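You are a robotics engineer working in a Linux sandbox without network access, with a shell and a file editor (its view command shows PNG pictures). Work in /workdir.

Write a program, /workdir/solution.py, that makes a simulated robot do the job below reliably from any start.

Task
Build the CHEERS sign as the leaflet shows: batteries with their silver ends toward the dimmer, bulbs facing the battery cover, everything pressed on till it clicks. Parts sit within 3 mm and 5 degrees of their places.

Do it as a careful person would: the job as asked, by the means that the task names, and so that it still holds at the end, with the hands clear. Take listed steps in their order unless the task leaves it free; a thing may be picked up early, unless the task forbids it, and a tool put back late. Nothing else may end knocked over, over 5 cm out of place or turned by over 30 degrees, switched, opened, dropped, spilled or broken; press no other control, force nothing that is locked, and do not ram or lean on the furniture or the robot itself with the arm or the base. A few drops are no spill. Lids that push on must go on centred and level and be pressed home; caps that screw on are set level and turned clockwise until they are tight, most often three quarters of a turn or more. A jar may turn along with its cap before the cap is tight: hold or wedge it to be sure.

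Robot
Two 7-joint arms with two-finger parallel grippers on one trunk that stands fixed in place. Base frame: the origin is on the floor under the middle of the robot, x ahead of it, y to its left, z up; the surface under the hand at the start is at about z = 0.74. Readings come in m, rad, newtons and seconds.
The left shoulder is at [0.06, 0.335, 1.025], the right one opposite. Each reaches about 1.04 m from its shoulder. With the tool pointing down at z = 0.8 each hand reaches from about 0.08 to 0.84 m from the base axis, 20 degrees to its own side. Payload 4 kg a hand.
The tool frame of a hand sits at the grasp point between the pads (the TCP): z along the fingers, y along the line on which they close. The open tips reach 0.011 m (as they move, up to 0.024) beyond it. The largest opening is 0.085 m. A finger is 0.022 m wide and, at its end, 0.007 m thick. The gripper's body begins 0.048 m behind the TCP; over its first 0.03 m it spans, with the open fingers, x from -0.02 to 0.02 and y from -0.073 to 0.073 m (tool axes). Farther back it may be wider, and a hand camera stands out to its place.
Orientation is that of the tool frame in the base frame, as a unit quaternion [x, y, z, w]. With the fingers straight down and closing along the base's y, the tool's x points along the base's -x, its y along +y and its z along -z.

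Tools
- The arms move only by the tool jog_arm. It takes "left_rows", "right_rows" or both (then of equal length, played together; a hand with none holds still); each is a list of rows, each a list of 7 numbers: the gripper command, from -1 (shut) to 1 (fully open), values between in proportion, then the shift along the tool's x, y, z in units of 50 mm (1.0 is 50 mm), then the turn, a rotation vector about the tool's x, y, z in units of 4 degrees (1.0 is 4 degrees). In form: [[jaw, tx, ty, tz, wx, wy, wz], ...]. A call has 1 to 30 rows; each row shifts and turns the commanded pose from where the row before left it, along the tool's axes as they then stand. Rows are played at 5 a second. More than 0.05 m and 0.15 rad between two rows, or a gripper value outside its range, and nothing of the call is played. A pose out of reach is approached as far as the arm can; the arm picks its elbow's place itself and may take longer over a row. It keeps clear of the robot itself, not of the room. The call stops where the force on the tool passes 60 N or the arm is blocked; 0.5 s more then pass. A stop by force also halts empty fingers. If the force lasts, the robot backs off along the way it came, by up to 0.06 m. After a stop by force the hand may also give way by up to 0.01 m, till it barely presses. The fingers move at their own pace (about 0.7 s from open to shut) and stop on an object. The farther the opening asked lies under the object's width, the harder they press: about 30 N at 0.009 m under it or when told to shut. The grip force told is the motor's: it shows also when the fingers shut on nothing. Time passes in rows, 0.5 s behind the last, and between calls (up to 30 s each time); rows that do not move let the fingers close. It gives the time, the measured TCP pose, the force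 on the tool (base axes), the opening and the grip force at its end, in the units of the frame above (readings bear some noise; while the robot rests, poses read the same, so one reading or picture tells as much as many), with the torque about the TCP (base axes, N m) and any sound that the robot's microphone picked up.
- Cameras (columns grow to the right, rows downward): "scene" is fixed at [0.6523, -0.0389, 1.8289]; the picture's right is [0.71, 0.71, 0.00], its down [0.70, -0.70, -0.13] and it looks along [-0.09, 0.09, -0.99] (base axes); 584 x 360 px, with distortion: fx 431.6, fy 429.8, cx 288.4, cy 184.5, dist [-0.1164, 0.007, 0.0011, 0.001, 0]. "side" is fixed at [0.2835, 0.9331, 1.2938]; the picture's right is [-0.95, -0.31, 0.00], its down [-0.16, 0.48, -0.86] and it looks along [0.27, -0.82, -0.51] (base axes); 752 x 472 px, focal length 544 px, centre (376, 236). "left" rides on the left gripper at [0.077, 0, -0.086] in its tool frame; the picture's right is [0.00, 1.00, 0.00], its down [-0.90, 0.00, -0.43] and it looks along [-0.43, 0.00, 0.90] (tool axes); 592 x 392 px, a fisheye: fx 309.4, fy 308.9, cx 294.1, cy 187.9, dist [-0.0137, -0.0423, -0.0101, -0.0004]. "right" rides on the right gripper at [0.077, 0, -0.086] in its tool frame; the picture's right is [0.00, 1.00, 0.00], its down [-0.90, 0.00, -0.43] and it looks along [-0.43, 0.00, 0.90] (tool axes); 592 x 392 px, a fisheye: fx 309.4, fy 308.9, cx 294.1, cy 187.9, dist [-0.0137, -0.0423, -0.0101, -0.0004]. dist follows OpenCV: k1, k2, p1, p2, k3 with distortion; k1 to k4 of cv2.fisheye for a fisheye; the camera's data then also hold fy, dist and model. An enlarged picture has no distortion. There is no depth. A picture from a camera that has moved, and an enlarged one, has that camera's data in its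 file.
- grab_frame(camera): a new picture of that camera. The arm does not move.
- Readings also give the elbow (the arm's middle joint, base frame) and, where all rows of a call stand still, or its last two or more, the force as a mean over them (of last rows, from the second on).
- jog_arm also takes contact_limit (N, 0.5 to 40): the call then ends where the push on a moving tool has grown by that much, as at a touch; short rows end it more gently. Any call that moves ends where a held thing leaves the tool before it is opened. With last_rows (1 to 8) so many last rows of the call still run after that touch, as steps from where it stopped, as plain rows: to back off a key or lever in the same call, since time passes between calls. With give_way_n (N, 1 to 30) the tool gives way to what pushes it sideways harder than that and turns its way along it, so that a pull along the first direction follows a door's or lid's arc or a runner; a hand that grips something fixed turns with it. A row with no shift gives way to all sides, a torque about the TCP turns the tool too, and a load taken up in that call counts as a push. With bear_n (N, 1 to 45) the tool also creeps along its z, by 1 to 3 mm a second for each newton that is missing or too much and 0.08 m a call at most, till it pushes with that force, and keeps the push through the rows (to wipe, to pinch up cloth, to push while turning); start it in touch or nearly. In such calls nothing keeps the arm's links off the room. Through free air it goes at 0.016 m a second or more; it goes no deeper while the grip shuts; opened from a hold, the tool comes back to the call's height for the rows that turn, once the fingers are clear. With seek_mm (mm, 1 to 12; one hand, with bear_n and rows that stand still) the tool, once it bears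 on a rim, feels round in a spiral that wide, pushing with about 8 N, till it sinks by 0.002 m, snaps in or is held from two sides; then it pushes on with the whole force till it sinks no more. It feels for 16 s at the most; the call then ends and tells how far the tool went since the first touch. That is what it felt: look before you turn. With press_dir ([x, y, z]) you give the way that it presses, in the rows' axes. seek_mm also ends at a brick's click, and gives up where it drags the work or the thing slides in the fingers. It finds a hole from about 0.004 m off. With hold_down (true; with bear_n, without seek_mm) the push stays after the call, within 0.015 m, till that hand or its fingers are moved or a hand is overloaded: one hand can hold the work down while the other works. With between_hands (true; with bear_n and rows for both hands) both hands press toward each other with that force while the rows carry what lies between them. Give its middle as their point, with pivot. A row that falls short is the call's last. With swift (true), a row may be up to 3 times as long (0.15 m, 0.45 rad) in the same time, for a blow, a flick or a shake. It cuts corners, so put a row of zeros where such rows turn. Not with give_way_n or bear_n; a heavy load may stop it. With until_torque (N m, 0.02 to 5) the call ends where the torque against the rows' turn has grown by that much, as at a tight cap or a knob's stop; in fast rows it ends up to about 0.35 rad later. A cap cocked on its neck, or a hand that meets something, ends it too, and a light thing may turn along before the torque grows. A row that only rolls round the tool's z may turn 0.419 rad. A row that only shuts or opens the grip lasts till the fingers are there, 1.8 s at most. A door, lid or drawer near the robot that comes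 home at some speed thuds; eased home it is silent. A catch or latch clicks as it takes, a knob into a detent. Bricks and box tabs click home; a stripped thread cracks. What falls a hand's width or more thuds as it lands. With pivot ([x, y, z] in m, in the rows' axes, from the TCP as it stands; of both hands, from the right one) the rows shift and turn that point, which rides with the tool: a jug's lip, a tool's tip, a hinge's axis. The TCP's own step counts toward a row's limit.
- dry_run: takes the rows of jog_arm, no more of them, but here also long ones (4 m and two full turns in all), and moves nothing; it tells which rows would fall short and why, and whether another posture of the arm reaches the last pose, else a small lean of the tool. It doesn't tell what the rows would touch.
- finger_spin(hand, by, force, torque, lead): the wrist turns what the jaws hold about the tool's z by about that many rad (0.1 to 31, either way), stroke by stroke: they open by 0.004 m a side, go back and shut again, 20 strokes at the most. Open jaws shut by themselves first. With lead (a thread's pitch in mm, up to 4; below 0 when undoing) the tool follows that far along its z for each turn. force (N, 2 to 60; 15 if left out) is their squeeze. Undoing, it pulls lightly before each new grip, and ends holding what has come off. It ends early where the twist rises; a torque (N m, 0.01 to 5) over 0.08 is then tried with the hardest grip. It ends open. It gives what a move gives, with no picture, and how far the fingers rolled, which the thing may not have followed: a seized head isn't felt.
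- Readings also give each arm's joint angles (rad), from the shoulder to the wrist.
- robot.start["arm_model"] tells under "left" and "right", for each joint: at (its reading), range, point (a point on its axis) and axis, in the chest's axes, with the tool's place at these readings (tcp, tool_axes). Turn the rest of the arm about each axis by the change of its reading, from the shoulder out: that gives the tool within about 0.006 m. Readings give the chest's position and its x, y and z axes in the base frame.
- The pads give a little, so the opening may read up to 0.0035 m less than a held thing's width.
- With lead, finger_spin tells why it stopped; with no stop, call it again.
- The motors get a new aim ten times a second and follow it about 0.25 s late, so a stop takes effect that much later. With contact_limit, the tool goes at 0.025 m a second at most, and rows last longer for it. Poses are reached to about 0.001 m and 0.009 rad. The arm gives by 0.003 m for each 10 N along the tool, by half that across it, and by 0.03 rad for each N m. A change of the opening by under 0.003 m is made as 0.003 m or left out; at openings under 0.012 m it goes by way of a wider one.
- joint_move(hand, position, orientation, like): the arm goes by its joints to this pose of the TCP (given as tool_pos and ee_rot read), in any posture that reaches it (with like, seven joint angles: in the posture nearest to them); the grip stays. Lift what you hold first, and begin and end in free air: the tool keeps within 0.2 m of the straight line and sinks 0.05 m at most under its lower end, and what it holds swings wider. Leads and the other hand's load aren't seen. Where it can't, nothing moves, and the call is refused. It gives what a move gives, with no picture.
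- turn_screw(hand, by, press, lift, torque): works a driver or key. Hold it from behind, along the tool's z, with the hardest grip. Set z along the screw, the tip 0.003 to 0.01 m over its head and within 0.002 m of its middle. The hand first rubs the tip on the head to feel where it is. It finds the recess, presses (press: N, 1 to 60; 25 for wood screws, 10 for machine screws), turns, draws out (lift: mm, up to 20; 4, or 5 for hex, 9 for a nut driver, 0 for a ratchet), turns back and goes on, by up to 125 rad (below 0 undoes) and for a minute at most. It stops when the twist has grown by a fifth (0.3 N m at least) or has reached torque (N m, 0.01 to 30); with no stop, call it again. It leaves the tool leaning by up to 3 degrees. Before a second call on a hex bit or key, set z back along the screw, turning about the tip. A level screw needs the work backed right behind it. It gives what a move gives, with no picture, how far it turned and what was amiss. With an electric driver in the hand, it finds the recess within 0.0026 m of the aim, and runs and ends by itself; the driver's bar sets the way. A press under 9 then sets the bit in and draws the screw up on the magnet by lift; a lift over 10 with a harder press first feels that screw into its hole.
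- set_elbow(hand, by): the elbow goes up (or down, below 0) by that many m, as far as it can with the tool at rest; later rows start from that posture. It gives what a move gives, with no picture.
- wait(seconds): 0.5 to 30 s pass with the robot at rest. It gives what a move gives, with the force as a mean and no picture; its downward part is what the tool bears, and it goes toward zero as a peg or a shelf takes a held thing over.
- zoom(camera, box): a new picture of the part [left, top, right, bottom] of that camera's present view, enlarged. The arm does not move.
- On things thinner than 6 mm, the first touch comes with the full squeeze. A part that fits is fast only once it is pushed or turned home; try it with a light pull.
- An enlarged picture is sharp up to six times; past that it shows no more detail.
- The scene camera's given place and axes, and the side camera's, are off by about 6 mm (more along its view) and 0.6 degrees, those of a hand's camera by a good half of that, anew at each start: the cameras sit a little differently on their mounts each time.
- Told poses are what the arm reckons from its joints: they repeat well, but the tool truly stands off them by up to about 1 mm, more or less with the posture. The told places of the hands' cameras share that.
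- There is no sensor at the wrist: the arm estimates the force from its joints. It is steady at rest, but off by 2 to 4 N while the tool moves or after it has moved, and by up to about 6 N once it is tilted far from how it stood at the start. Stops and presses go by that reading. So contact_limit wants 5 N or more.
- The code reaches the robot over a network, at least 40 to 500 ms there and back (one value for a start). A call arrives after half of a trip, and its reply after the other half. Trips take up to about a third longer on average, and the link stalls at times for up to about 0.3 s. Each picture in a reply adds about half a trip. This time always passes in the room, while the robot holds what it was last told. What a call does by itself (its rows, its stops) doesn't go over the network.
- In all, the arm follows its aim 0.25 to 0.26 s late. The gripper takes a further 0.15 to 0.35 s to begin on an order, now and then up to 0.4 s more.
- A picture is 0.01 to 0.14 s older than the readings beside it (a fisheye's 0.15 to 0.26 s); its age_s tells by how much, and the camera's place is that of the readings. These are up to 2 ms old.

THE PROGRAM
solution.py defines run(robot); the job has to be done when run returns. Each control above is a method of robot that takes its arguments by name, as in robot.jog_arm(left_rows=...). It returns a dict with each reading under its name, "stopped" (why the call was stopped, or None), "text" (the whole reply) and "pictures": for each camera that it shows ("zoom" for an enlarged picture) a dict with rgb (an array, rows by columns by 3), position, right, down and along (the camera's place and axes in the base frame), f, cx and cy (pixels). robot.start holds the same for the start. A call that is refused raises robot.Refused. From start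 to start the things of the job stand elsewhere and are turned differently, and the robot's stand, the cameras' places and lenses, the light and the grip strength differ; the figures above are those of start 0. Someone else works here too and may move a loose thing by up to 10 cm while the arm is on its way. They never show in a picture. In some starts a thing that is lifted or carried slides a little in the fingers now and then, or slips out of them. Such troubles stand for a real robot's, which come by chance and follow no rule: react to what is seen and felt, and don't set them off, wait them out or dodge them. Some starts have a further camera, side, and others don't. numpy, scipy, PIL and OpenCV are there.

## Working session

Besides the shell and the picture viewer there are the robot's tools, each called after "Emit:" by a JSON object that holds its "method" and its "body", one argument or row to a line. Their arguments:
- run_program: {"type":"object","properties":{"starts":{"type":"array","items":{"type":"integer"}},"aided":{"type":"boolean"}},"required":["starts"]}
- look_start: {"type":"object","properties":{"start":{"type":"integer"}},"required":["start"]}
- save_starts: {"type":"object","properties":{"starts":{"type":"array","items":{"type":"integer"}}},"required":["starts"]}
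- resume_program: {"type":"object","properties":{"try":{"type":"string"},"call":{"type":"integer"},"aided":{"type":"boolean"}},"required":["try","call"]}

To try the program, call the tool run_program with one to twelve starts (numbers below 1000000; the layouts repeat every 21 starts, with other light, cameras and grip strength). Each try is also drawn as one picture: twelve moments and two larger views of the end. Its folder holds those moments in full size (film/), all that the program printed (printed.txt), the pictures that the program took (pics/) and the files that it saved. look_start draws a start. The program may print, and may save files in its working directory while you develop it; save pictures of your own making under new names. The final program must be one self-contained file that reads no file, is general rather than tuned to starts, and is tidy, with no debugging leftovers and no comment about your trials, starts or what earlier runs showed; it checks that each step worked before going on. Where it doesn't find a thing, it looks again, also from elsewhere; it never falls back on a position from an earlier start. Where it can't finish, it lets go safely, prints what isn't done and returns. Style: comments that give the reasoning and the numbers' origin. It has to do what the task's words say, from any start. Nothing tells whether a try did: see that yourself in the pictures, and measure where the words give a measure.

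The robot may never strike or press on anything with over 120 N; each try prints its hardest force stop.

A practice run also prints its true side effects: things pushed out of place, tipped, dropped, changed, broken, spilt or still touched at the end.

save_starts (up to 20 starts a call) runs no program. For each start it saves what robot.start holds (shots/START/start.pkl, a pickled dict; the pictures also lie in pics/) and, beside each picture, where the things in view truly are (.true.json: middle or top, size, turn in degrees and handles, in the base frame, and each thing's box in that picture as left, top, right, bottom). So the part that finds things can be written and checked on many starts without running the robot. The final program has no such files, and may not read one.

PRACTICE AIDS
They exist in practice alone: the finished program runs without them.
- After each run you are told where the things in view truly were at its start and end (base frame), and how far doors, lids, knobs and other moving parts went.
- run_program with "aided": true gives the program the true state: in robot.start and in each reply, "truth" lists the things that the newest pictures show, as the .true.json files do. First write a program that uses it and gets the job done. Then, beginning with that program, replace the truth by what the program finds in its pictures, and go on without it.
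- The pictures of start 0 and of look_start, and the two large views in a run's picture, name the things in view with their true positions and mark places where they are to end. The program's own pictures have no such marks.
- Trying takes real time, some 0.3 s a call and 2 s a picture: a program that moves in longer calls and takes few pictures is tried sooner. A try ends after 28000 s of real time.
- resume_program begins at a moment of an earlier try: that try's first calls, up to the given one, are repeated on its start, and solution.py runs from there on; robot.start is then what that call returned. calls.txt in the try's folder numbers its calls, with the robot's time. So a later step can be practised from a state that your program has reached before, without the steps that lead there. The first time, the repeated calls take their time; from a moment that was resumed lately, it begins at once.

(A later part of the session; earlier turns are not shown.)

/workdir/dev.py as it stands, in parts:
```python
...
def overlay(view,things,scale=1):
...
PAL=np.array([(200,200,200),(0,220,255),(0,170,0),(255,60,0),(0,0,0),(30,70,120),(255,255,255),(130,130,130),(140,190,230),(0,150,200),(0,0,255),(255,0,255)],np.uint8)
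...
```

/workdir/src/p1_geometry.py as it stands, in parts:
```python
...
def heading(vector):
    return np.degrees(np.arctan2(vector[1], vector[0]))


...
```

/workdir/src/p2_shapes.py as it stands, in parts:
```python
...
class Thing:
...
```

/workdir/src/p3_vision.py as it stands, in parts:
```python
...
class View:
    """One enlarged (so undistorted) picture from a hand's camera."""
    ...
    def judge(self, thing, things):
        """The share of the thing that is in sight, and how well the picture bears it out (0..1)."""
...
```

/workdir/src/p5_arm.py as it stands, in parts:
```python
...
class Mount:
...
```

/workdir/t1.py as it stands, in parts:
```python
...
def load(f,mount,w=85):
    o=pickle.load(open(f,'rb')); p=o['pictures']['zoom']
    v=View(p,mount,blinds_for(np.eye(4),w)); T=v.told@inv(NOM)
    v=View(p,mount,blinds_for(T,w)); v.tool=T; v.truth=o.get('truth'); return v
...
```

```bash
cd /workdir && cat src/p5_arm.py src/p6_planner.py
```

```text
# ------------------------------------------------------------------------------------------
# An arm: its geometry, and the robot's controls in terms of poses.
# ------------------------------------------------------------------------------------------

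class Setback(Exception):
    """A step did not work; the job looks again and plans anew."""


@dataclass
class Mount:
    pose: np.ndarray   # the camera's true pose, seen from its told pose


class Arm:
    # The left arm as robot.start["arm_model"] describes it; the right arm is its mirror image.
    SHOULDER = np.array([60.0, 330.0, 1025.0])
    UPPER_ARM = np.array([0.0, 11.8, 420.8])
    FOREARM = np.array([0.0, -13.0, 314.3])
    HAND = 309.5
    # The joints' ranges, less 0.2 rad for jog_arm to work in. The elbow (4th) and the wrist
    # (6th) also stay a little bent, since a straight one can't follow a line.
    LOWEST = np.array([-2.85, -2.0, -2.85, 0.35, -2.85, 0.3, -2.85])
    HIGHEST = np.array([2.85, 2.0, 2.85, 2.33, 2.85, 1.88, 2.85])
    SWIVELS = np.linspace(-1.2, 1.2, 13)   # the third joint's angles that are tried

    def __init__(self, robot, side):
        self.robot, self.side = robot, side
        self.mirror = np.diag([1.0, 1.0 if side == "left" else -1.0, 1.0, 1.0])
        self.shoulder = self.mirror[:3, :3] @ self.SHOULDER
        self.mount = Mount(np.eye(4))
        self.opening = 85.0   # as last asked for
        self.note(robot.start)

    def note(self, reply):
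        self.pose = shift(*1000 * np.array(reply[f"{self.side}_tool_pos"]))
        self.pose[:3, :3] = Rotation.from_quat(reply[f"{self.side}_ee_rot"]).as_matrix()
        self.joints = np.array(reply[f"{self.side}_joint angles"])
        self.width = 1000 * reply[f"{self.side}_width"]
        return reply

    def chain(self, joints):
        """For rows of joint angles: the tool's poses, and ten points along the arm's links."""
        q = np.atleast_2d(joints).T
        upper = spin(2, -q[0]) @ spin(1, q[1])
        lower = upper @ spin(2, q[2]) @ spin(1, q[3])
        tools = np.tile(np.eye(4), (q.shape[1], 1, 1))
        tools[:, :3, :3] = lower @ spin(2, q[4]) @ spin(1, q[5]) @ spin(2, q[6] + np.pi)
        links = np.stack([upper @ self.UPPER_ARM, lower @ self.FOREARM, self.HAND * tools[:, :3, 2]], 1)
        points = self.SHOULDER + np.clip(np.arange(10)[:, None] / 3 - np.arange(3), 0, 1) @ links
        tools[:, :3, 3] = points[:, -1]
        return self.mirror @ tools @ self.mirror, points @ self.mirror[:3, :3]

    def postures(self, tool):
        """Joint angles that give a tool pose, a row for each of SWIVELS; nan where none do."""
        tool, q3 = self.mirror @ tool @ self.mirror, self.SWIVELS
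        wrist = tool[:3, 3] - self.HAND * tool[:3, 2] - self.SHOULDER
        (_, a1, l1), (_, a2, l2) = self.UPPER_ARM, self.FOREARM
        # The wrist's distance fixes the elbow, its height the second joint, its bearing the first.
        straight, aside = 2 * l1 * l2, 2 * a1 * l2 * np.sin(q3)
        rest = wrist @ wrist - a1 ** 2 - a2 ** 2 - l1 ** 2 - l2 ** 2 - 2 * a1 * a2 * np.cos(q3)
        with np.errstate(invalid="ignore"):
            q4 = np.arctan2(aside, straight) + np.arccos(rest / np.hypot(straight, aside))
            elbow = spin(2, q3) @ spin(1, q4)
            span = elbow @ self.FOREARM + self.UPPER_ARM
            q2 = np.arccos(wrist[2] / np.hypot(span[:, 0], span[:, 2])) - np.arctan2(span[:, 0], span[:, 2])
        span = np.einsum("nij,nj->ni", spin(1, q2), span)
        q1 = np.arctan2(span[:, 1], span[:, 0]) - np.arctan2(wrist[1], wrist[0])
        hand = np.swapaxes(spin(2, -q1) @ spin(1, q2) @ elbow, 1, 2) @ tool[:3, :3]
        joints = np.c_[q1, q2, q3, q4, np.arctan2(hand[:, 1, 2], hand[:, 0, 2]),
                       np.arccos(np.clip(hand[:, 2, 2], -1, 1)), np.arctan2(-hand[:, 2, 1], hand[:, 2, 0])]
        joints[~((joints > self.LOWEST) & (joints < self.HIGHEST)).all(1)] = np.nan
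        return joints

    def solids(self, whole):
        """What of this arm can block a camera's view: the fingers alone, or all of it."""
        tip = fingertip(self.width)
        boxes = finger_boxes(self.width, tip) + hand_boxes(self.width, tip)[:None if whole else 3]
        solids = [carry(self.pose, block(*box)) for box in boxes]
        if whole:
            points, cube = self.chain(self.joints)[1][0], block(*[(-60, 60)] * 3)
            solids += [np.vstack([a + cube, b + cube]) for a, b in zip(points[:8], points[1:9])]
        return solids

    def play(self, steps, **options):
        """Rows from steps of three shifts in mm and a turn in degrees, in the tool's axes."""
        rows = [[self.opening / 42.5 - 1, *np.divide(step, (50, 50, 50, 4, 4, 4))] for step in steps]
        return self.note(self.robot.jog_arm(**{f"{self.side}_rows": np.array(rows).tolist()}, **options))

    def jog(self, goal, stride=20.0, **options):
        """Go straight to a pose, from the measured one, in rows of about stride mm."""
        way = untwist(inv(self.pose) @ goal)
        count = int(np.clip(np.ceil(max(norm(way[:3]) / stride, norm(way[3:]) / 5)), 1, 30))
        turned = Rotation.from_rotvec(np.outer(np.arange(count) / -count, way[3:]), degrees=True)
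        return self.play(np.c_[turned.apply(way[:3]), np.tile(way[3:], (count, 1))] / count, **options)

    def swing(self, joints):
        """Go to a posture by turning all joints evenly."""
        tool = self.chain(joints)[0][0]
        return self.note(self.robot.joint_move(
            hand=self.side, position=(tool[:3, 3] / 1000).tolist(),
            orientation=Rotation.from_matrix(tool[:3, :3]).as_quat().tolist(), like=joints.tolist()))

    def set_opening(self, opening):
        self.opening = float(np.clip(opening, 0, 85))
        self.play([np.zeros(6)])

    def press(self, force, **options):
        """Push straight down. Returns whether a click was heard."""
        down = (-self.pose[2, :3]).tolist()
        return clicked(self.play(np.zeros((10, 6)), bear_n=force, press_dir=down, **options))


def clicked(reply):
    return any(line.startswith("heard") and ("snap" in line or "click" in line)
               for line in reply["text"].splitlines())


# ------------------------------------------------------------------------------------------
# Planning: how a part is held, by which hand, and where it is put down on the way.
# ------------------------------------------------------------------------------------------

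@dataclass(frozen=True)
class Pinch:
    """Two opposite faces of a part that the pads can close on."""
    middle: tuple       # between the pads, in the part's frame
    axis: int           # along which the fingers close
    width: float
    depths: tuple       # how far the tips may reach past the middle, the best first
    cost: float = 0     # of using it rather than the surest one
    fitting: float = 0  # the tool's greatest slant when fitting the part; 0: only for carrying
    leeway: float = 7   # how far from the middle the pads may then be


def figure_pinches(height, shoulders, spines):
    return [Pinch((0, 0, 50), 1, 17.5, (10,), fitting=20),      # front and back
            Pinch((0, 0, 13), 0, 47, (8, 3.5, 1.5)),            # the foot's ends, to stand it up
            Pinch((0, 0, shoulders), 0, 44, (7, 4, 1), 2),
            *[Pinch((x, 0, height / 2), 2, height, (7, 4, 1), 2.5) for x in spines]]


# The holder leaves a gap of 28 for a finger of 22, so a battery goes in with little slant.
PINCHES = {
    **{kind: figure_pinches(76, 58, (0,)) for kind in "CESR"},
    "H": figure_pinches(76, 58, (-14, 14)),
    "shamrock": figure_pinches(73, 44.5, (0,)),
    "battery": [Pinch((0, 0, 0), 1, 14, (5.3, 4, 2.5), fitting=10, leeway=2.5),
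                *[Pinch((0, 0, z), 1, 14, (5.3, 4, 2.5), abs(z) / 12) for z in (-16, -8, 8, 16)],
                *[Pinch((0, y, 0), 2, 49.5, (5, 2, -1), 1 + abs(y) / 7) for y in (-7, 0, 7)]],
    "cover": [Pinch((0, 0, 14), 1, 31, (8, 4), fitting=20),
              *[Pinch((x, 0, 14), 1, 31, (8, 4), 1) for x in (-45, 45)]],
    "knob": [Pinch((0, 0, 10), 1, 22.4, (7, 4, 2), fitting=28)],
}


@lru_cache(maxsize=None)
def gripper_skin(opening, width):
    """Points on the gripper. The fingers are as long as when they have closed to width; the
    hand's boxes are 4 larger all round, which its coarser points need."""
    tip = fingertip(width)
    return np.vstack([skin(*box, 3) for box in finger_boxes(opening, tip)]
                     + [skin(*(np.sort(box) + (-4, 4)), 10) for box in hand_boxes(opening, tip)])


@lru_cache(maxsize=None)
def thing_skin(kind):
    return skin(*BOUNDS[kind], 8)


class Relief:
    """The height of whatever is on the table, on a 1 mm grid, widened by a margin. Since the
    hand comes and goes straight down and up, a pose that is above the relief can be reached."""
    CORNER = np.array([0, -800])

    def __init__(self, things, margin, under=None):
        self.height = np.full((1200, 1800), TABLE_Z, np.float32) if under is None else under.height.copy()
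        for thing in things:
            for _, corners in SHAPES[thing.kind]:
                corners = carry(thing.pose, corners)
                hull = cv2.convexHull(np.round(corners[:, :2] - self.CORNER)[:, ::-1].astype(np.int32))
                left, top = np.maximum(hull.min((0, 1)) - margin - 1, 0)
                right, bottom = np.maximum(hull.max((0, 1)) + margin + 2, 0)
                window = self.height[top:bottom, left:right]
                if window.size:
                    patch = cv2.fillConvexPoly(np.zeros(window.shape, np.uint8), hull - (left, top), 1)
                    window[grown(patch, margin) & (window < corners[:, 2].max())] = corners[:, 2].max()

    def clearance(self, poses, points):
        points = carry(poses, points)
        row, column = np.moveaxis((points[..., :2] - self.CORNER + 0.5).astype(int), -1, 0)
        return (points[..., 2] - self.height[row.clip(0, 1199), column.clip(0, 1799)]).min()


@dataclass
class Grasp:
    arm: Arm
    thing: Thing
    pinch: Pinch
    opening: float       # of the fingers, while they come and go
    tool: np.ndarray     # the tool's pose when it closes
    grip: np.ndarray     # the thing's pose in the tool's frame
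    joints: np.ndarray = None   # the posture above it
    cost: float = 0
    skim: float = 1.5    # the tips' least height over what lies below: poses are good to about 1

    def can_fit(self, seat):
        """The pads must push it in about straight, and near enough to where they were meant to."""
        off_centre = carry(self.grip, np.array(self.pinch.middle, float))[0, 0]
        return slant(seat @ inv(self.grip)) < self.pinch.fitting and abs(off_centre) < self.pinch.leeway

    def can_set_down(self, rest):
        """Beyond about 60 degrees of slant the boxes on the wrist touch the table."""
        tool = rest @ inv(self.grip)
        return slant(tool) < 63 and abs(tool[2, 1]) < 0.1 and carry(tool, self.skin)[:, 2].min() > self.skim

    @property
    def skin(self):
        return gripper_skin(self.opening, self.pinch.width)

    @property
    def laden_skin(self):
        return np.vstack([self.skin, carry(self.grip, thing_skin(self.thing.kind))])


@dataclass
class Move:
    grasp: Grasp
    target: np.ndarray   # the thing's pose at the end
    joints: np.ndarray   # the posture above that
    final: bool          # the target is the thing's seat, not a stop on the table
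    cost: float


class Planner:
    # Room left round other things, and between each open pad and the part: ample if it can be had.
    CARE = ((9, 7), (4, 5), (2, 3.5), (1, 2.5))
    HOVER = 65    # above a grasp; the tips then clear a standing figure, and the camera sees it
    # The idle arm waits with its hand 260 before its shoulder and 250 over the table.
    PARKED = np.array([0, -0.05, 0, 2.1, 0, 1.09, 0])

    def __init__(self, arms, table):
        self.arms, self.table = arms, table

    def other(self, arm):
        return self.arms[1 - self.arms.index(arm)]

    def room(self, arm, joints, idle):
        """The room that postures have to spare, between the links' middle lines and: the other
        arm, the columns under the shoulders, and the table's ends (a wall may stand 100 beyond)."""
        links, others = arm.chain(joints)[1][:, 2:], self.other(arm).chain(idle)[1][0]
        room = np.minimum(norm(links[:, :, None] - others).min((1, 2)) - 220, links[:, 4:, 0].min(1) - 230)
        if self.table.base:
            room = np.minimum(room, 635 - abs(links[..., 1] - self.table.base.pose[1, 3]).max(1))
        return room

    @staticmethod
    def strain(joints, start):
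        """Low for an elbow that is up and bent, a wrist that isn't twisted, and a short way."""
        return (joints[..., 2] ** 2 + 0.3 * joints[..., 4] ** 2 + 3 * np.maximum(0.7 - joints[..., 3], 0)
                + 0.25 * abs(joints - start).max(-1))

    def posture(self, arm, tool, lift=0.0, start=None):
        """The best posture at lift above a tool pose from which the arm can go down to it."""
        if norm(tool[:3, 3] - arm.HAND * tool[:3, 2] - arm.shoulder) > 730:
            return None
        low, high = arm.postures(tool), arm.postures(raised(tool, lift))
        fits = abs(low - high).max(1) < 1
        if fits.any():
            fits &= np.minimum(self.room(arm, low, self.PARKED), self.room(arm, high, self.PARKED)) > 0
        strain = np.where(fits, self.strain(high, arm.joints if start is None else start), np.inf)
        return high[np.argmin(strain)] if fits.any() else None

    def airspace(self, without=None):
        """The relief that a travelling hand keeps above."""
        return Relief([thing for thing in self.table.things if thing is not without], 14)

    def lift(self, tool, points, airspace):
        return max(self.HOVER, 20 - airspace.clearance(tool, points))

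    def way(self, arm, goal, points, airspace):
        """Postures that lead to the goal: straight there if that is free, else with the arm
        raised at the shoulder, else by ever wider detours."""
        ends, up = np.array([arm.joints, goal]), -np.eye(7)[1]
        dice = np.random.default_rng(0)
        detours = [[], *(ends + rise * up for rise in (0.08, 0.16, 0.28)),
                   *(np.clip(ends + 0.25 * up + dice.normal(0, spread, (2, 7)), arm.LOWEST, arm.HIGHEST)
                     for spread in np.linspace(0.05, 0.6, 600))]
        # A start that is already too close may be left, but must not get any worse.
        idle = self.other(arm).joints
        least_height = min(10, airspace.clearance(arm.chain(arm.joints)[0], points) - 1)
        least_room = min(-25, self.room(arm, arm.joints, idle)[0] - 5)
        for detour in detours:
            way = [arm.joints, *detour, goal]
            path = np.vstack([np.linspace(a, b, 3 + int(abs(b - a).max() / 0.03)) for a, b in zip(way, way[1:])])
            if (self.room(arm, path, idle).min() > least_room
                    and airspace.clearance(arm.chain(path)[0], points[::3]) > least_height):
                return [stop for a, b in zip(way, way[1:]) for stop in self.legs(arm, a, b)]
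        raise Setback("there is no free way for the arm")

    def legs(self, arm, start, goal):
        """joint_move takes the even way only if the tool stays near the straight line (200 aside,
        50 under), so a way is halved till it does, with room to spare."""
        places = arm.chain(np.linspace(start, goal, 21))[0][:, :3, 3]
        if (norm(places - np.linspace(places[0], places[-1], 21)).max() < 130
                and places[:, 2].min() > places[[0, -1], 2].min() - 30):
            return [goal]
        return self.legs(arm, start, (start + goal) / 2) + self.legs(arm, (start + goal) / 2, goal)

    def viewpoint(self, arm, point, distance, yaw, look_ahead):
        """A posture from which the hand's camera sees a point: as nearly as can be from the
        given distance, with the given yaw and that many degrees off the vertical."""
        airspace, wishes = self.airspace(), itertools.product(range(-180, 180, 20), range(-20, 41, 10))
        for more_yaw, more_ahead in sorted(wishes, key=lambda wish: abs(wish[0]) + 2 * abs(wish[1])):
            # The camera sits at (77, 0, -86) and looks 25.5 degrees off the fingers.
            tool = turn("z", yaw + more_yaw) @ turn("y", 25.5 - look_ahead - more_ahead) @ DOWN
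            tool = shift(*point) @ tool @ turn("y", -25.5) @ shift(z=-distance) @ turn("y", 25.5) \
                @ shift(-77, 0, 86)
            joints = self.posture(arm, tool)
            if joints is not None and airspace.clearance(tool, gripper_skin(85, 0)) > 25:
                return joints
        return None

    def holds(self, thing, pinches):
        """(cost, pinch, tool pose at the pinch's middle, the same with its lean) for each way of
        coming at a thing from above. The tool may swing about the closing line. To reach farther
        it may also lean sideways a little; the thing then rights itself between the pads."""
        for pinch, twin, side in itertools.product(pinches, twins(thing.kind), (1, -1)):
            across = side * (thing.pose @ twin)[:3, pinch.axis]
            if abs(across[2]) > 0.5 or side < 0 and thing.kind in SYMMETRY:
                continue
            along = np.cross(across, (0, 0, -1)) / norm(across[:2])
            frame = shift(*carry(thing.pose @ twin, np.array(pinch.middle, float))[0])
            frame[:3, :3] = np.c_[along, across, np.cross(along, across)]
            leans = (0,) if thing.kind == "knob" else (0, 6, -6, 11, -11, 16, -16)
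            for swing, lean in itertools.product((0, 8, 16, 24, 33, 42, 52), leans):
                for pitch in {swing, -swing}:
                    cost = pinch.cost + (swing / 30) ** 2 + abs(lean) / 3
                    yield (cost, pinch, frame @ turn("y", pitch),
                           frame @ turn("x", lean) @ turn("y", pitch))

    def grasps(self, thing, pinches, gap, relief, airspace, useful):
        """The grasps that are free and within reach, the best first. useful(grasp) sorts out
        those that are of no use afterwards."""
        found = []
        for cost, pinch, square, leaning in sorted(self.holds(thing, pinches), key=lambda hold: hold[0]):
            if len(found) > 12 and cost > min(grasp.cost for grasp in found) + 2:
                break
            for arm in self.arms:
                if norm(leaning[:3, 3] - (arm.HAND + 20) * leaning[:3, 2] - arm.shoulder) > 740:
                    continue
                for depth in pinch.depths:
                    back = shift(z=depth - fingertip(pinch.width))
                    grasp = Grasp(arm, thing, pinch, min(pinch.width + 2 * gap, 85), leaning @ back,
                                  inv(square @ back) @ thing.pose)
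                    if useful(grasp) and relief.clearance(grasp.tool, grasp.skin) > grasp.skim:
                        lift = self.lift(grasp.tool, grasp.laden_skin, airspace)
                        grasp.joints = self.posture(arm, grasp.tool, lift)
                        if grasp.joints is not None:
                            grasp.cost = cost + self.strain(grasp.joints, arm.joints)
                            found.append(grasp)
                        break
        return sorted(found, key=lambda grasp: grasp.cost)

    def refresh(self, grasp, planned):
        """Carry a grasp over from the pose that it was planned for to the thing's latest one."""
        thing = grasp.thing
        tool = min((thing.pose @ twin @ inv(planned) @ grasp.tool for twin in twins(thing.kind)),
                   key=lambda tool: norm(untwist(inv(grasp.tool) @ tool)))
        change = untwist(inv(grasp.tool) @ tool)
        relief = Relief(self.table.things, 1)
        if (norm(change[:3]) > 12 or norm(change[3:]) > 8 or relief.clearance(tool, grasp.skin) < 0.5
                or self.posture(grasp.arm, tool) is None):
            raise Setback(f"the {thing.kind} lies otherwise than was thought")
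        grasp.tool = tool

    def placings(self, grasp, targets, relief, airspace, final):
        """The moves that bring a grasped thing to some of these poses, the easiest first."""
        moves = []
        for target in targets:
            tool = target @ inv(grasp.grip)
            if relief.clearance(tool, grasp.skin) > grasp.skim:
                lift = self.lift(tool, grasp.laden_skin, airspace)
                joints = self.posture(grasp.arm, tool, lift, grasp.joints)
                if joints is not None:
                    cost = grasp.cost + self.strain(joints, grasp.joints)
                    moves.append(Move(grasp, target, joints, final, cost))
        return sorted(moves, key=lambda move: move.cost)

    def stops(self, kind, rest, near, airspace):
        """For each free spot before or beside the base, the poses that a thing can take there."""
        base = self.table.base.pose[:3, 3]
        spots = [np.array([x, y]) for x in base[0] + np.arange(-240, 1, 30)
                 for y in base[1] + np.arange(-440, 441, 40) if x > 330]
        for spot in sorted(spots, key=lambda spot: norm((spot - (base[0] - 160, near)) * (1.5, 1))):
            poses = [shift(*spot, TABLE_Z) @ turn("z", yaw) @ rest for yaw in range(0, 360, 30)]
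            poses = [pose for pose in poses if airspace.clearance(pose, thing_skin(kind)) > -5]
            if poses:
                yield poses

    def surroundings(self, thing, margin):
        """Reliefs of all other things: for the fingers, for travelling, and for fitting (there the
        fingers belong close to the base, and to the neighbours)."""
        others = [other for other in self.table.things if other is not thing]
        return (Relief(others, margin), self.airspace(thing),
                Relief([other for other in others if other is not self.table.base], 2))

    def route(self, thing, seat, moves, gap, around, held=None):
        """The first of so many moves that bring a thing to its seat, or None. With no seat, any
        free spot will do. held is the grasp if the thing is in a hand already."""
        others, airspace, on_base = around

        def grasps(pinches, useful):
            if held:
                return [held] if held.pinch in pinches and useful(held) else []
            return self.grasps(thing, pinches, gap, Relief([thing], 1, others), airspace, useful)

        if moves == 1 and seat is not None:
            found, seats = [], [seat @ twin for twin in twins(thing.kind)]
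            for grasp in grasps([pinch for pinch in PINCHES[thing.kind] if pinch.fitting],
                                lambda grasp: grasp.can_fit(seat)):
                if not found or grasp.cost < min(move.cost for move in found):
                    found += self.placings(grasp, seats, on_base, airspace, True)
            return min(found, key=lambda move: move.cost, default=None)
        # The move before the fitting leaves the thing the way up in which it is fitted. Any other
        # leaves it as it lies, or as it hangs in the hand if that is all that can be done.
        rests = sorted(RESTS[thing.kind], key=lambda rest: -rest[2, :3] @ thing.pose[2, :3])
        if moves == 2:
            rests = RESTS[thing.kind][:1]
        elif not held:
            rests = rests[:1]
        elif seat is None:
            rests += lying(thing.kind, DOWN @ shift(*-held.grip[:3, 3]) @ held.grip)
        near = thing.middle[1] if seat is None else (thing.middle[1] + 2 * seat[1, 3]) / 3
        for rest in rests:
            found = grasps(PINCHES[thing.kind], lambda grasp: grasp.can_set_down(rest))
            for i, grasp in enumerate(found):
                if sum(earlier.arm is grasp.arm for earlier in found[:i]) > 2:
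                    continue
                for poses in itertools.islice(self.stops(thing.kind, rest, near, airspace), 40):
                    for move in self.placings(grasp, poses, others, airspace, False)[:4]:
                        there = Thing(thing.kind, move.target)
                        if seat is None or self.route(there, seat, moves - 1, gap, around):
                            return move
        return None

    def onward(self, held, seat):
        """The move for a thing that is in the hand already."""
        goals = [(seat, moves) for moves in (1, 2, 3) if seat is not None] + [(None, 1)]
        for (seat, moves), (margin, gap) in itertools.product(goals, self.CARE[:2]):
            if move := self.route(held.thing, seat, moves, gap, self.surroundings(held.thing, margin), held):
                return move
        return None

    def plan(self, kind, seat):
        """The next move toward having a thing of this kind on its seat, or None."""
        # One that has fallen on the base comes first, since it is in the way.
        things = sorted(self.table.loose(kind), key=lambda thing: (thing.middle[2] < TABLE_Z + 42,
                                                                   norm(thing.middle - seat[:3, 3])))
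        for (margin, gap), moves, thing in itertools.product(self.CARE, (1, 2, 3), things):
            if move := self.route(thing, seat, moves, gap, self.surroundings(thing, margin)):
                return move
        # It is hemmed in: a neighbour has to go.
        for (margin, gap), thing, other in itertools.product(self.CARE, things, self.table.loose()):
            if other is not thing and norm(other.middle - thing.middle) < 110:
                if move := self.route(other, None, 1, gap, self.surroundings(other, margin)):
                    return move
        return None
```

```bash
cd /workdir && cat src/p7_job.py src/z_dev.py build.sh dev.py truth.py
```

```text
# ------------------------------------------------------------------------------------------
# The job.
# ------------------------------------------------------------------------------------------

# The leaflet's steps in their order: each part with its seat in the base's frame. A battery's
# z, its silver end, points along the base's x to the dimmer; the figures' -y faces the cover.
STEPS = [*[("battery", shift(*holder, BASE_TOP + 11) @ turn("y", 90)) for holder in HOLDERS],
         ("cover", shift(*HOLDERS[1], BASE_TOP)),
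         ("knob", shift(*DIMMER, BASE_TOP)),
         *[(kind, shift(*socket, BASE_TOP))
           for kind, socket in zip(["shamrock", *"CHEERS", "shamrock"], SOCKETS)]]


class Job:
    ZOOM = [134, 10, 454, 330]   # the fisheye's middle: 70 degrees wide, the fingers at the bottom
    TOUCH = 6                    # N; the force reading wanders by 2 to 4 N in a move
    # How high above its seat a part that is out of line comes to rest: on the holder's dividers,
    # on the holder itself, on the shaft, or (a figure) on the pins.
    RIMS = {"battery": 15, "cover": 19, "knob": 11}

    def __init__(self, robot):
        self.robot = robot
        self.arms = [Arm(robot, side) for side in ("left", "right")]
        self.table = Table()
        self.planner = Planner(self.arms, self.table)
        self.held = None        # the grasp, while a thing is in a hand
        self.last_seen = None   # where the thing in work was last

    # ---- Getting about ---------------------------------------------------------------------

    def outline(self, arm):
        """The points of a hand and its load, and the relief that they have to stay above."""
        if self.held and self.held.arm is arm:
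            return self.held.laden_skin, self.planner.airspace(self.held.thing)
        return gripper_skin(round(arm.opening), 0), self.planner.airspace()

    def go(self, arm, joints):
        if abs(arm.joints - joints).max() > 0.02:
            for stop in self.planner.way(arm, joints, *self.outline(arm)):
                reply = arm.swing(stop)
                self.check_hold()
                if reply["stopped"]:
                    raise Setback(reply["stopped"])

    def travel(self, arm, joints):
        """One arm works at a time; the other is parked first."""
        other = self.planner.other(arm)
        if abs(other.joints - Planner.PARKED).max() > 0.2:
            self.go(other, Planner.PARKED)
        self.go(arm, joints)

    def rise(self, arm, at_least=0.0):
        """Straight up, till the hand is above everything near it."""
        points, airspace = self.outline(arm)
        height = max(at_least, 20 - airspace.clearance(arm.pose, points))
        if height > 3:
            arm.jog(raised(arm.pose, min(height, 130)), 12)

    def lower(self, arm, goal):
        """Sideways to above a pose, then slowly down till it is reached or something is touched.
        Returns how far above the pose the tool stopped, and whether a click was heard."""
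        arm.jog(raised(goal, arm.pose[2, 3] - goal[2, 3]), 10)
        reply = arm.jog(goal, 2.5, contact_limit=self.TOUCH)
        self.check_hold()
        return arm.pose[2, 3] - goal[2, 3], clicked(reply)

    # ---- Looking ---------------------------------------------------------------------------

    def picture(self, arm):
        arm.note(self.robot.wait(seconds=0.5))   # a picture is up to 0.26 s older than its pose
        self.check_hold()
        picture = self.robot.zoom(camera=arm.side, box=self.ZOOM)["pictures"]["zoom"]
        return View(picture, arm.mount, arm.solids(False) + self.planner.other(arm).solids(True))

    def look(self, arm):
        """Take a picture, and bring the base, the load and the loose things up to date by it."""
        view = self.picture(arm)
        if self.held:
            self.held.thing.pose = self.held.arm.pose @ self.held.grip
        if not self.table.follow_base(view):
            self.rise(arm)
            self.locate_base(arm)
            raise Setback("the base has been moved")
        if self.held:
            self.measure_grip(view)
        self.table.update(view)
        return view

    def visit(self, arm, point, distance, yaw=0, look_ahead=0):
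        """Go to where a point is seen, if there is such a place. yaw counts from the wrist's
        easiest position, in which the camera is on the far side of the hand."""
        bearing = heading(np.subtract(point, arm.shoulder))
        joints = self.planner.viewpoint(arm, point, distance, bearing + 180 + yaw, look_ahead)
        if joints is not None:
            self.travel(arm, joints)
        return joints is not None

    def locate_base(self, arm):
        """Find the base from high above, starting with the middle of the space before the robot."""
        for x, y in ((580, 150), (580, 0), (580, 300), (480, 150), (680, 150), (580, -150)):
            if self.visit(arm, (x, y, TABLE_Z), 480, look_ahead=-5):
                view = self.picture(arm)
                if self.table.find_base(view):
                    return view
        raise Setback("the base is not to be seen")

    def calibrate(self, arm):
        """A hand's camera sits some 4 mm and 0.4 degrees off its told pose. Views of the base
        from opposite sides, slants and distances tell that error from the base's own place."""
        views, base = [self.locate_base(arm)], self.table.base
        point = base.middle + (0, np.clip(arm.shoulder[1] - base.middle[1], -130, 130), 0)
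        for yaw, look_ahead in ((-75, 25), (0, -15), (75, 25)):
            if self.visit(arm, point, 210, yaw, look_ahead):
                views.append(self.picture(arm))
        before = base.pose
        adjust(views, self.table.things, [Freedom(base, shift(*base.middle), (10, 10, 0, 0, 0, 3)),
                                          Freedom(arm.mount, np.eye(4), (4, 4, 6, 0.4, 0.4, 0.4))],
               (12, 8, 5, 3, 1.5, 1))
        if min(view.judge(base, self.table.things)[1] for view in views) < Table.LIKELY:
            base.pose, arm.mount.pose = before, np.eye(4)
            raise Setback("the views of the base don't agree")

    def find_leaflet(self):
        arm, base, views = self.arms[0], self.table.base, []
        for side in (-50, 50):
            if self.visit(arm, base.middle + (190, side, 0), 430, look_ahead=-35):
                views.append(self.picture(arm))
        leaflet = sighted_leaflet(*views, base) if len(views) == 2 else None
        if leaflet is None:
            raise Setback("the leaflet is not to be seen")
        self.table.things.append(leaflet)

    def survey(self, round_=0, until=lambda: False):
        """Look all over the table; each further round does it from nearer and from other sides."""
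        spots = [(140, 0), (140, 340), (-130, 340), (-130, 0), (-130, -340), (140, -340)]
        if round_:
            spots = [(x, y * way) for x, way in ((190, 1), (0, -1), (-190, 1)) for y in range(-440, 441, 220)]
            spots.sort(key=lambda spot: -spot[1] // 500)
        for x, y in spots:
            self.inspect(self.table.base.middle + (x, y, 0), 320 if round_ else 400, (0, 60, -60)[round_ % 3])
            if until():
                return

    def inspect(self, point, distance, yaw=0):
        for arm in sorted(self.arms, key=lambda arm: norm(point - arm.shoulder)):
            if self.visit(arm, point, distance, yaw, look_ahead=-10 if point[0] > 620 else 5):
                return self.look(arm)
        return None

    def search(self, kind, round_):
        """Look for a part: round where it was last seen, then everywhere."""
        if self.last_seen is not None:
            point, self.last_seen = np.r_[self.last_seen[:2], TABLE_Z], None
            for distance, yaw in ((330, 0), (280, 80)):
                self.inspect(point, distance, yaw)
                if self.table.loose(kind):
                    return
        self.survey(round_, until=lambda: round_ < 2 and self.table.loose(kind))

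    # ---- Holding ---------------------------------------------------------------------------

    def check_hold(self):
        """The fingers close further once a thing has slipped out."""
        grasp = self.held
        if grasp:
            self.last_seen = carry(grasp.arm.pose @ grasp.grip, BOUNDS[grasp.thing.kind].mean(1))[0]
            if grasp.arm.width < grasp.pinch.width - 8:
                self.table.things.remove(grasp.thing)
                self.held = self.table.carried = None
                grasp.arm.set_opening(85)
                raise Setback(f"the {grasp.thing.kind} has slipped out of the fingers")

    def measure_grip(self, view):
        """The pads fix a thing across them, but it can slide along them and swing between them."""
        grasp, things = self.held, self.table.things
        thing, tool = grasp.thing, grasp.arm.pose
        pads = tool @ shift(*carry(grasp.grip, np.array(grasp.pinch.middle, float))[0])
        adjust([view], things, [Freedom(thing, pads, (2, 1, 2, 0.3, 3, 0.3))], (5, 3, 1.5, 1))
        grasp.grip = inv(tool) @ thing.pose

    def take(self, grasp):
        arm, thing = grasp.arm, grasp.thing
        self.last_seen, planned = thing.middle, thing.pose
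        self.travel(arm, grasp.joints)
        arm.set_opening(max(grasp.opening, 60))   # so that the fingers hide less
        self.look(arm)
        # It may have been moved, or have been taken for something else from afar.
        thing = min(self.table.loose(thing.kind), key=lambda it: norm(it.middle - self.last_seen), default=None)
        if thing is None:
            raise Setback(f"the {grasp.thing.kind} is not where it was")
        grasp.thing = thing
        self.planner.refresh(grasp, planned)
        arm.set_opening(grasp.opening)
        if self.lower(arm, grasp.tool)[0] > 2:
            raise Setback(f"the fingers met something on their way to the {thing.kind}")
        grasp.grip = shift(*(inv(arm.pose) @ grasp.tool)[:3, 3] * (1, 0, 1)) @ grasp.grip
        arm.set_opening(0)
        if abs(arm.width - grasp.pinch.width) > 4.5:
            arm.set_opening(grasp.opening)
            raise Setback(f"the fingers did not close on the {thing.kind} as they should")
        # From here on a touch ends each descent, so the tips may come right down to the table.
        self.held, self.table.carried, grasp.skim = grasp, thing, -2.5
        self.rise(arm, Planner.HOVER)
        self.check_hold()

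    def let_go(self):
        grasp, arm = self.held, self.held.arm
        grasp.thing.pose = arm.pose @ grasp.grip
        arm.set_opening(grasp.opening)
        self.held = self.table.carried = None
        self.rise(arm, Planner.HOVER)

    def set_down(self, move):
        grasp, arm = move.grasp, move.grasp.arm
        self.travel(arm, move.joints)
        self.look(arm)
        others, airspace, _ = self.planner.surroundings(grasp.thing, 1)
        if not (self.planner.placings(grasp, [move.target], others, airspace, False)
                and others.clearance(move.target, thing_skin(grasp.thing.kind)) > -5):
            raise Setback("the spot is taken, or the part has slid too far in the fingers")
        if self.lower(arm, raised(move.target @ inv(grasp.grip), -4))[0] > 9:
            raise Setback(f"the {grasp.thing.kind} met something above the table")
        self.let_go()
        grasp.thing.pose = move.target

    def fit(self, move, seat):
        """Line the held part up with its seat by pictures that show both, and press it home."""
        grasp, arm, base = move.grasp, move.grasp.arm, self.table.base
        thing, rim = grasp.thing, self.RIMS.get(grasp.thing.kind, 10)
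        seat = min((seat @ twin for twin in twins(thing.kind)),
                   key=lambda pose: norm(untwist(inv(base.pose @ pose) @ move.target)[3:]))

        def aim():
            self.look(arm)
            if not grasp.can_fit(base.pose @ seat):
                raise Setback(f"the {thing.kind} has slid too far in the fingers")
            return base.pose @ seat @ inv(grasp.grip)

        self.travel(arm, move.joints)
        if self.lower(arm, raised(aim(), rim + 8))[0] > 3:
            raise Setback(f"the {thing.kind} met something above its seat")
        for attempt in range(3):
            goal = aim()
            height, home = self.lower(arm, goal)
            # Pushed down on one end, a battery or the cover would only swing in the fingers.
            if not home and (height < rim - 3 or thing.kind not in ("battery", "cover")):
                seek = {"seek_mm": 3 + attempt} if height > rim - 3 or attempt else {}
                home = arm.press(25 + 5 * attempt, **seek)
            self.check_hold()
            if home:
                break
            arm.jog(raised(arm.pose, goal[2, 3] + rim + 8 - arm.pose[2, 3]), 5)
        else:
            grasp.skim, grasp.pinch = -2.5, replace(grasp.pinch, fitting=0)   # so it is grasped anew
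            raise Setback(f"the {thing.kind} does not click home")
        self.let_go()
        thing.seat = seat
        self.table.carry_fitted()
        if not self.seated(thing, self.look(arm)):
            thing.seat = None
            raise Setback(f"the {thing.kind} is not in its place")

    def seated(self, thing, view):
        """Whether a view shows the thing within the task's 3 mm and 5 degrees of its seat."""
        seat, middle = thing.pose, thing.middle
        adjust([view], self.table.things, [Freedom(thing, shift(*middle), (2, 2, 2, 2, 2, 2))], (5, 3, 1.5, 1))
        good = (view.judge(thing, self.table.things)[1] > 0.5 and norm(thing.middle - middle) < 3
                and norm(untwist(inv(seat) @ thing.pose)[3:]) < 5)
        if good:
            thing.pose = seat
        return good

    # ---- The steps -------------------------------------------------------------------------

    def persist(self, action, tries):
        """Repeat an action, drawing back after each setback, till it goes through."""
        for left in reversed(range(tries)):
            try:
                return action()
            except (Setback, self.robot.Refused) as setback:
                print(f"Setback: {setback}")
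                if not left:
                    raise
                for arm in self.arms:
                    self.rise(arm)

    def build(self, kind, seat):
        """Bring one part to its seat, by as many moves as that takes."""
        rounds = itertools.count()

        def advance():
            for _ in range(8):
                goal = self.table.base.pose @ seat
                if self.held:
                    move = self.planner.onward(self.held, goal if self.held.thing.kind == kind else None)
                elif move := self.planner.plan(kind, goal):
                    self.take(move.grasp)
                if move is None:
                    round_ = next(rounds)
                    if self.held or round_ > 3:
                        break
                    self.search(kind, round_)
                elif move.final:
                    return self.fit(move, seat)
                else:
                    self.set_down(move)
            raise Setback(f"no way was found to bring the {kind} to its place")

        self.persist(advance, 12)

    def prepare(self):
        for arm in reversed(self.arms):
            self.persist(lambda: self.calibrate(arm), 3)
        self.persist(self.find_leaflet, 2)
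        self.persist(self.survey, 3)

    def clear_away(self):
        """Leave nothing in the fingers, and take both hands away."""
        if self.held and (move := self.planner.onward(self.held, None)):
            self.set_down(move)
        for arm in self.arms:
            self.rise(arm)
            self.go(arm, Planner.PARKED)


def run(robot):
    job, to_do = Job(robot), list(STEPS)
    try:
        job.prepare()
        while to_do:
            job.build(*to_do[0])
            to_do.pop(0)
    except (Setback, robot.Refused):
        print("Not fitted: " + ", ".join(kind for kind, _ in to_do))
    job.persist(job.clear_away, 3)


# ======================= development only =======================
import pickle, time, traceback, functools
np.set_printoptions(precision=1, suppress=True, linewidth=200)
DEV = {"n": 0, "t": 0, "truth": None, "job": None}
NAME={'battery':'battery','battery cover':'cover','dimmer knob':'knob','shamrock':'shamrock','sign base':'base','cell rest':'rest','leaflet':'leaflet'}
def desc(t):
    up = t.pose[2, :3]
    yaw = heading(t.pose[:3, 2] if t.kind == 'battery' else t.pose[:3, 0])
    return "%s %s yaw %.1f up %s" % (t.kind, t.middle, yaw, np.array2string(up, precision=2))
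def log(*a): print("[%6.1f]" % DEV["t"], *a, flush=True)
class Spy:
    def __init__(s, r): s.r = r; s.start = r.start; s.Refused = r.Refused
    def __getattr__(s, name):
        f = getattr(s.r, name)
        def g(**kw):
            o = f(**kw)
            DEV["t"] = o.get("time_s", DEV["t"])
            if name == "zoom": DEV["pic"] = o["pictures"]["zoom"]; DEV["truth"] = o.get("truth")
            extra = [l[:150] for l in o["text"].split("\n") if l and not l.startswith(("left_", "right_", "chest", "time_s")) and name != "zoom" and not l.startswith("truth")]
            if extra and name != "wait": log("      ~", name, {k: v for k, v in kw.items() if k in ("contact_limit", "bear_n", "seek_mm")}, " / ".join(extra))
            return o
        return g
def wrap(cls, name):
    def deco(h):
        f = getattr(cls, name)
        setattr(cls, name, lambda *a, **k: h(f, *a, **k))
    return deco
@wrap(Job, "picture")
def _(f, job, arm):
    v = f(job, arm); DEV["n"] += 1; v.n = DEV["n"]
    g = job.held
    ok, jpg = cv2.imencode(".png", DEV["pic"]["rgb"])
    pickle.dump(dict(pic={**DEV["pic"], "rgb": None}, png=jpg, mount=arm.mount.pose, side=arm.side, tool=arm.pose, width=arm.width,
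                     blinds=arm.solids(False) + job.planner.other(arm).solids(True), truth=DEV["truth"],
                     things=[(t.kind, t.pose, t.seat) for t in job.table.things],
                     held=g and (job.table.things.index(g.thing), g.grip, PINCHES[g.thing.kind][0].middle if g.pinch not in PINCHES[g.thing.kind] else g.pinch.middle)), open("v%03d.pkl" % v.n, "wb"))
    return v
@wrap(Table, "update")
def _(f, tb, v):
    before = {t: t.pose for t in tb.things}; t0 = time.process_time()
    f(tb, v)
    for t in before:
        if t not in tb.things: log("   v%d  - lost" % v.n, desc(t))
        elif t.seat is None and t.kind != 'base' and norm(t.middle - Thing(t.kind, before[t]).middle) > 3: log("   v%d  * moved" % v.n, desc(t), t.middle - Thing(t.kind, before[t]).middle)
    for t in tb.things:
        if t not in before: log("   v%d  + new" % v.n, desc(t), "%.2f %.2f" % v.judge(t, tb.things))
@wrap(Table, "follow_base")
def _(f, tb, v):
    b = tb.base.pose; r = f(tb, v); d = untwist(inv(b) @ tb.base.pose); j = v.judge(tb.base, tb.things)
    if not r or norm(d[:2]) > 2.5 or (j[0] > 0.08 and j[1] < 0.7): log("   v%d  base" % v.n, r, d, "%.2f %.2f" % j)
    return r
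@wrap(Job, "calibrate")
def _(f, job, arm):
    f(job, arm); log("calibrated", arm.side, np.array2string(untwist(arm.mount.pose), precision=2), desc(job.table.base))
@wrap(Job, "find_leaflet")
def _(f, job):
    f(job); t = job.table.things[-1]; log("leaflet", t.pose[:3, 3], heading(t.pose[:3, 0]))
@wrap(Job, "measure_grip")
def _(f, job, v):
    g = job.held; m = np.array(g.pinch.middle, float); a = g.grip
    f(job, v)
    log("   v%d  grip" % v.n, carry(g.grip, m)[0], "d", carry(g.grip, m)[0] - carry(a, m)[0], untwist(g.grip @ inv(a))[3:], "%.2f %.2f" % v.judge(g.thing, job.table.things), "w %.1f" % g.arm.width)
@wrap(Job, "take")
def _(f, job, g):
    log("TAKE", g.arm.side, desc(g.thing), "pinch", PINCHES[g.thing.kind].index(g.pinch), "slant %.0f lean %.0f open %.0f" % (slant(g.tool), np.degrees(np.arcsin(g.tool[2, 1])), g.opening))
    f(job, g)
@wrap(Job, "set_down")
def _(f, job, m):
    log(" PUT", desc(Thing(m.grasp.thing.kind, m.target))); f(job, m)
@wrap(Job, "fit")
def _(f, job, m, seat):
    log(" FIT", m.grasp.thing.kind); f(job, m, seat)
@wrap(Job, "lower")
def _(f, job, arm, goal):
    r = f(job, arm, goal); log("      lower h %.1f" % r[0], r[1], "err", (arm.pose - goal)[:2, 3], untwist(arm.pose @ inv(goal))[3:]); DEV["goal"] = goal; return r
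@wrap(Arm, "press")
def _(f, arm, force, **k):
    r = f(arm, force, **k); log("      press", force, k, r, (arm.pose - DEV["goal"])[:3, 3]); return r
@wrap(Job, "seated")
def _(f, job, t, v):
    s, m = t.pose, t.middle
    adjust([v], job.table.things, [Freedom(t, shift(*m), (2, 2, 2, 2, 2, 2))], (5, 3, 1.5, 1))
    log("   v%d  seated?" % v.n, t.middle - m, untwist(t.pose @ inv(s))[3:], "%.2f %.2f" % v.judge(t, job.table.things)); t.pose = s
    return f(job, t, v)
_run = run
def run(robot):
    try: _run(Spy(robot))
    except Exception: traceback.print_exc(file=__import__("sys").stdout)
    log("END pictures", DEV["n"])
cd /workdir; if [ "$1" = final ]; then cat src/p[0-9]_*.py > solution.py; else cat src/p[0-9]_*.py src/z_dev.py > solution.py; fi; python -c "import ast;ast.parse(open('solution.py').read())"; wc -l solution.py
import pickle, json, time, sys, glob
exec(''.join(open(f).read() for f in sorted(glob.glob('src/p[1-9]_*.py'))))
np.set_printoptions(precision=2,suppress=True,linewidth=170)
NAME={'battery':'battery','battery cover':'cover','dimmer knob':'knob','shamrock':'shamrock','sign base':'base','cell rest':'rest','leaflet':'leaflet'}
def tthing(t):
    n=NAME.get(t['name']) or t['name'][0].upper()
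    T=shift(*np.array(t['centre'])*1000)@turn('z',t['yaw'])
    if n=='leaflet': return Thing(n,shift(t['centre'][0]*1000,t['centre'][1]*1000,740)@turn('z',t['yaw'])@shift(y=-96))
    if n in FIGURES and t['tilt']>45: T=T@turn('x',t['tilt'])
    if n=='battery': T=T@turn('y',90)
    else: T=T@shift(z=-t['size'][2]*500)
    if n=='base': T[2,3]=740
    return Thing(n,T)
def overlay(view,things,scale=1):
    im=np.clip(view.rgb*190,0,255).astype(np.uint8)[:,:,::-1].copy()
    im=cv2.resize(im,None,fx=scale,fy=scale,interpolation=cv2.INTER_CUBIC)
    d=view.drawing(things)
    for m,col in((view.blind,(255,0,255)),(d[0]==UNKNOWN,(255,128,0))):
        cs,_=cv2.findContours(m.astype(np.uint8),cv2.RETR_LIST,cv2.CHAIN_APPROX_NONE)
        cv2.drawContours(im,[c*scale for c in cs],-1,col,1)
    for t in things:
        P,N,C=view.rim(t,things,d); px=view.pixels(P,t.pose); e=view.edges(px,N,C,3)
        for p,x in zip(px,e): cv2.circle(im,tuple(np.round((p+.5)*scale-.5).astype(int).tolist()),1 if scale>1 else 0,(0,255,0) if abs(x)<1.5 else (0,0,255),-1)
    return im
PAL=np.array([(200,200,200),(0,220,255),(0,170,0),(255,60,0),(0,0,0),(30,70,120),(255,255,255),(130,130,130),(140,190,230),(0,150,200),(0,0,255),(255,0,255)],np.uint8)
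def blinds_for(T,w): return [carry(T,block(*b)) for b in finger_boxes(w,fingertip(w))+hand_boxes(w,fingertip(w))[:3]]
import json,glob,numpy as np
def things(i):
    out=[]
    for f in sorted(glob.glob(f'shots/{i}/pics/*.true.json')):
        for t in json.load(open(f))['things']:
            if not any(t['name']==o['name'] and t['centre']==o['centre'] for o in out): out.append(t)
    return out
```

View /workdir/start0/pics/000_scene.png

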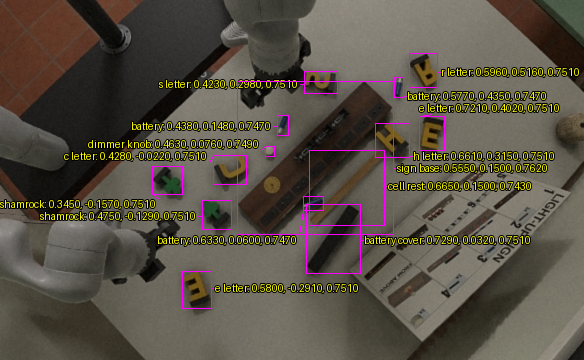

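Emit:
{"method": "run_program", "body": {
  "starts": [0],
  "aided": true
}}

```text
start 0: the program ran to its end; ended at 122 s after 44 calls; force stops 0; side effects: none; picture: runs/007_start0/film.png
truly, at the start (base frame, m): battery middle [0.633, 0.06, 0.747], turned -111.0 degrees; battery middle [0.577, 0.435, 0.747], turned 123.0 degrees; battery middle [0.438, 0.148, 0.747], turned -66.0 degrees; battery cover middle [0.729, 0.032, 0.751], turned 100.0 degrees; dimmer knob middle [0.463, 0.076, 0.749], turned 169.0 degrees; shamrock middle [0.475, -0.129, 0.751], turned -91.0 degrees; c letter middle [0.428, -0.022, 0.751], turned 163.0 degrees; h letter middle [0.661, 0.315, 0.751], turned -93.0 degrees; e letter middle [0.721, 0.402, 0.751], turned 33.0 degrees; e letter middle [0.58, -0.291, 0.751], turned -113.0 degrees; r letter middle [0.596, 0.516, 0.751], turned 72.0 degrees; s letter middle [0.423, 0.298, 0.751], turned -56.0 degrees; shamrock middle [0.345, -0.157, 0.751], turned 93.0 degrees; sign base middle [0.555, 0.15, 0.762], turned -90.0 degrees; cell rest middle [0.665, 0.15, 0.743], turned -90.0 degrees
truly, at the end (base frame, m): battery middle [0.633, 0.06, 0.747], turned -111.0 degrees; battery middle [0.577, 0.435, 0.747], turned 123.0 degrees; battery middle [0.438, 0.148, 0.747], turned -66.0 degrees; battery cover middle [0.729, 0.032, 0.751], turned 100.0 degrees; dimmer knob middle [0.463, 0.076, 0.749], turned 169.0 degrees; shamrock middle [0.475, -0.129, 0.751], turned -91.0 degrees; c letter middle [0.428, -0.022, 0.751], turned 163.0 degrees; h letter middle [0.661, 0.315, 0.751], turned -93.0 degrees; e letter middle [0.721, 0.402, 0.751], turned 33.0 degrees; e letter middle [0.58, -0.291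, 0.751], turned -113.0 degrees; r letter middle [0.596, 0.516, 0.751], turned 72.0 degrees; s letter middle [0.423, 0.298, 0.751], turned -56.0 degrees; shamrock middle [0.345, -0.157, 0.751], turned 93.0 degrees; sign base middle [0.555, 0.15, 0.762], turned -90.0 degrees
Setback: the views of the base don't agree
Setback: the views of the base don't agree
Setback: the views of the base don't agree
Not fitted: battery, battery, battery, cover, knob, shamrock, C, H, E, E, R, S, shamrock
[ 121.6] END pictures 12
```

```bash
cd /workdir && cat >> dev.py <<'EOF'
def loadv(run,n):
    d=pickle.load(open(glob.glob(f'runs/{run}*/v{n:03d}.pkl')[0],'rb'))
    pic=dict(d['pic']); pic['rgb']=cv2.imdecode(d['png'],cv2.IMREAD_COLOR)
    v=View(pic,Mount(d['mount']),d['blinds']); v.raw=pic['rgb']; v.d=d; v.n=n
    v.things=[Thing(*t) for t in d['things']]
    return v
def desc(t):
    up = t.pose[2, :3]
    yaw = heading(t.pose[:3, 2] if t.kind == 'battery' else t.pose[:3, 0])
    return "%s %s yaw %.1f up %s" % (t.kind, t.middle, yaw, np.array2string(up, precision=2))
def grid(ims,cols,out,width=None):
    if width: ims=[cv2.resize(i,(width,int(width*i.shape[0]/i.shape[1])),interpolation=cv2.INTER_AREA) for i in ims]
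    while len(ims)%cols: ims=ims+[np.zeros_like(ims[0])]
    cv2.imwrite(out,np.vstack([np.hstack(ims[i:i+cols]) for i in range(0,len(ims),cols)]))
EOF
cat > t4.py <<'EOF'
from dev import *
vs=[loadv('007',n) for n in range(1,5)]
print(vs[0].raw.shape, vs[0].focal)
ims=[]
for v in vs:
    print([desc(t) for t in v.things])
    th=vs[1].things
    print(v.judge(th[0],th))
    ims+= [overlay(v,th),PAL[v.colours]]
grid(ims,4,'v/a.png',480)
EOF
export OMP_NUM_THREADS=1; python t4.py; ls runs/007_start0 | head -30
```

```text
(592, 592, 3) 433.2
[]
(np.float64(0.9548022598870056), np.float64(0.8800340548489461))
['base [550.94 152.06 762.5 ] yaw -89.5 up [0. 0. 1.]']
(np.float64(0.507532956685499), np.float64(0.23298755186721992))
['base [550.94 152.06 762.5 ] yaw -89.5 up [0. 0. 1.]']
(np.float64(0.6148775894538606), np.float64(0.7748715644717051))
['base [550.94 152.06 762.5 ] yaw -89.5 up [0. 0. 1.]']
(np.float64(0.5160075329566854), np.float64(0.5983204134366925))
calls.txt
film
film.png
pics
printed.txt
solution.py
v001.pkl
v002.pkl
v003.pkl
v004.pkl
v005.pkl
v006.pkl
v007.pkl
v008.pkl
v009.pkl
v010.pkl
v011.pkl
v012.pkl
```

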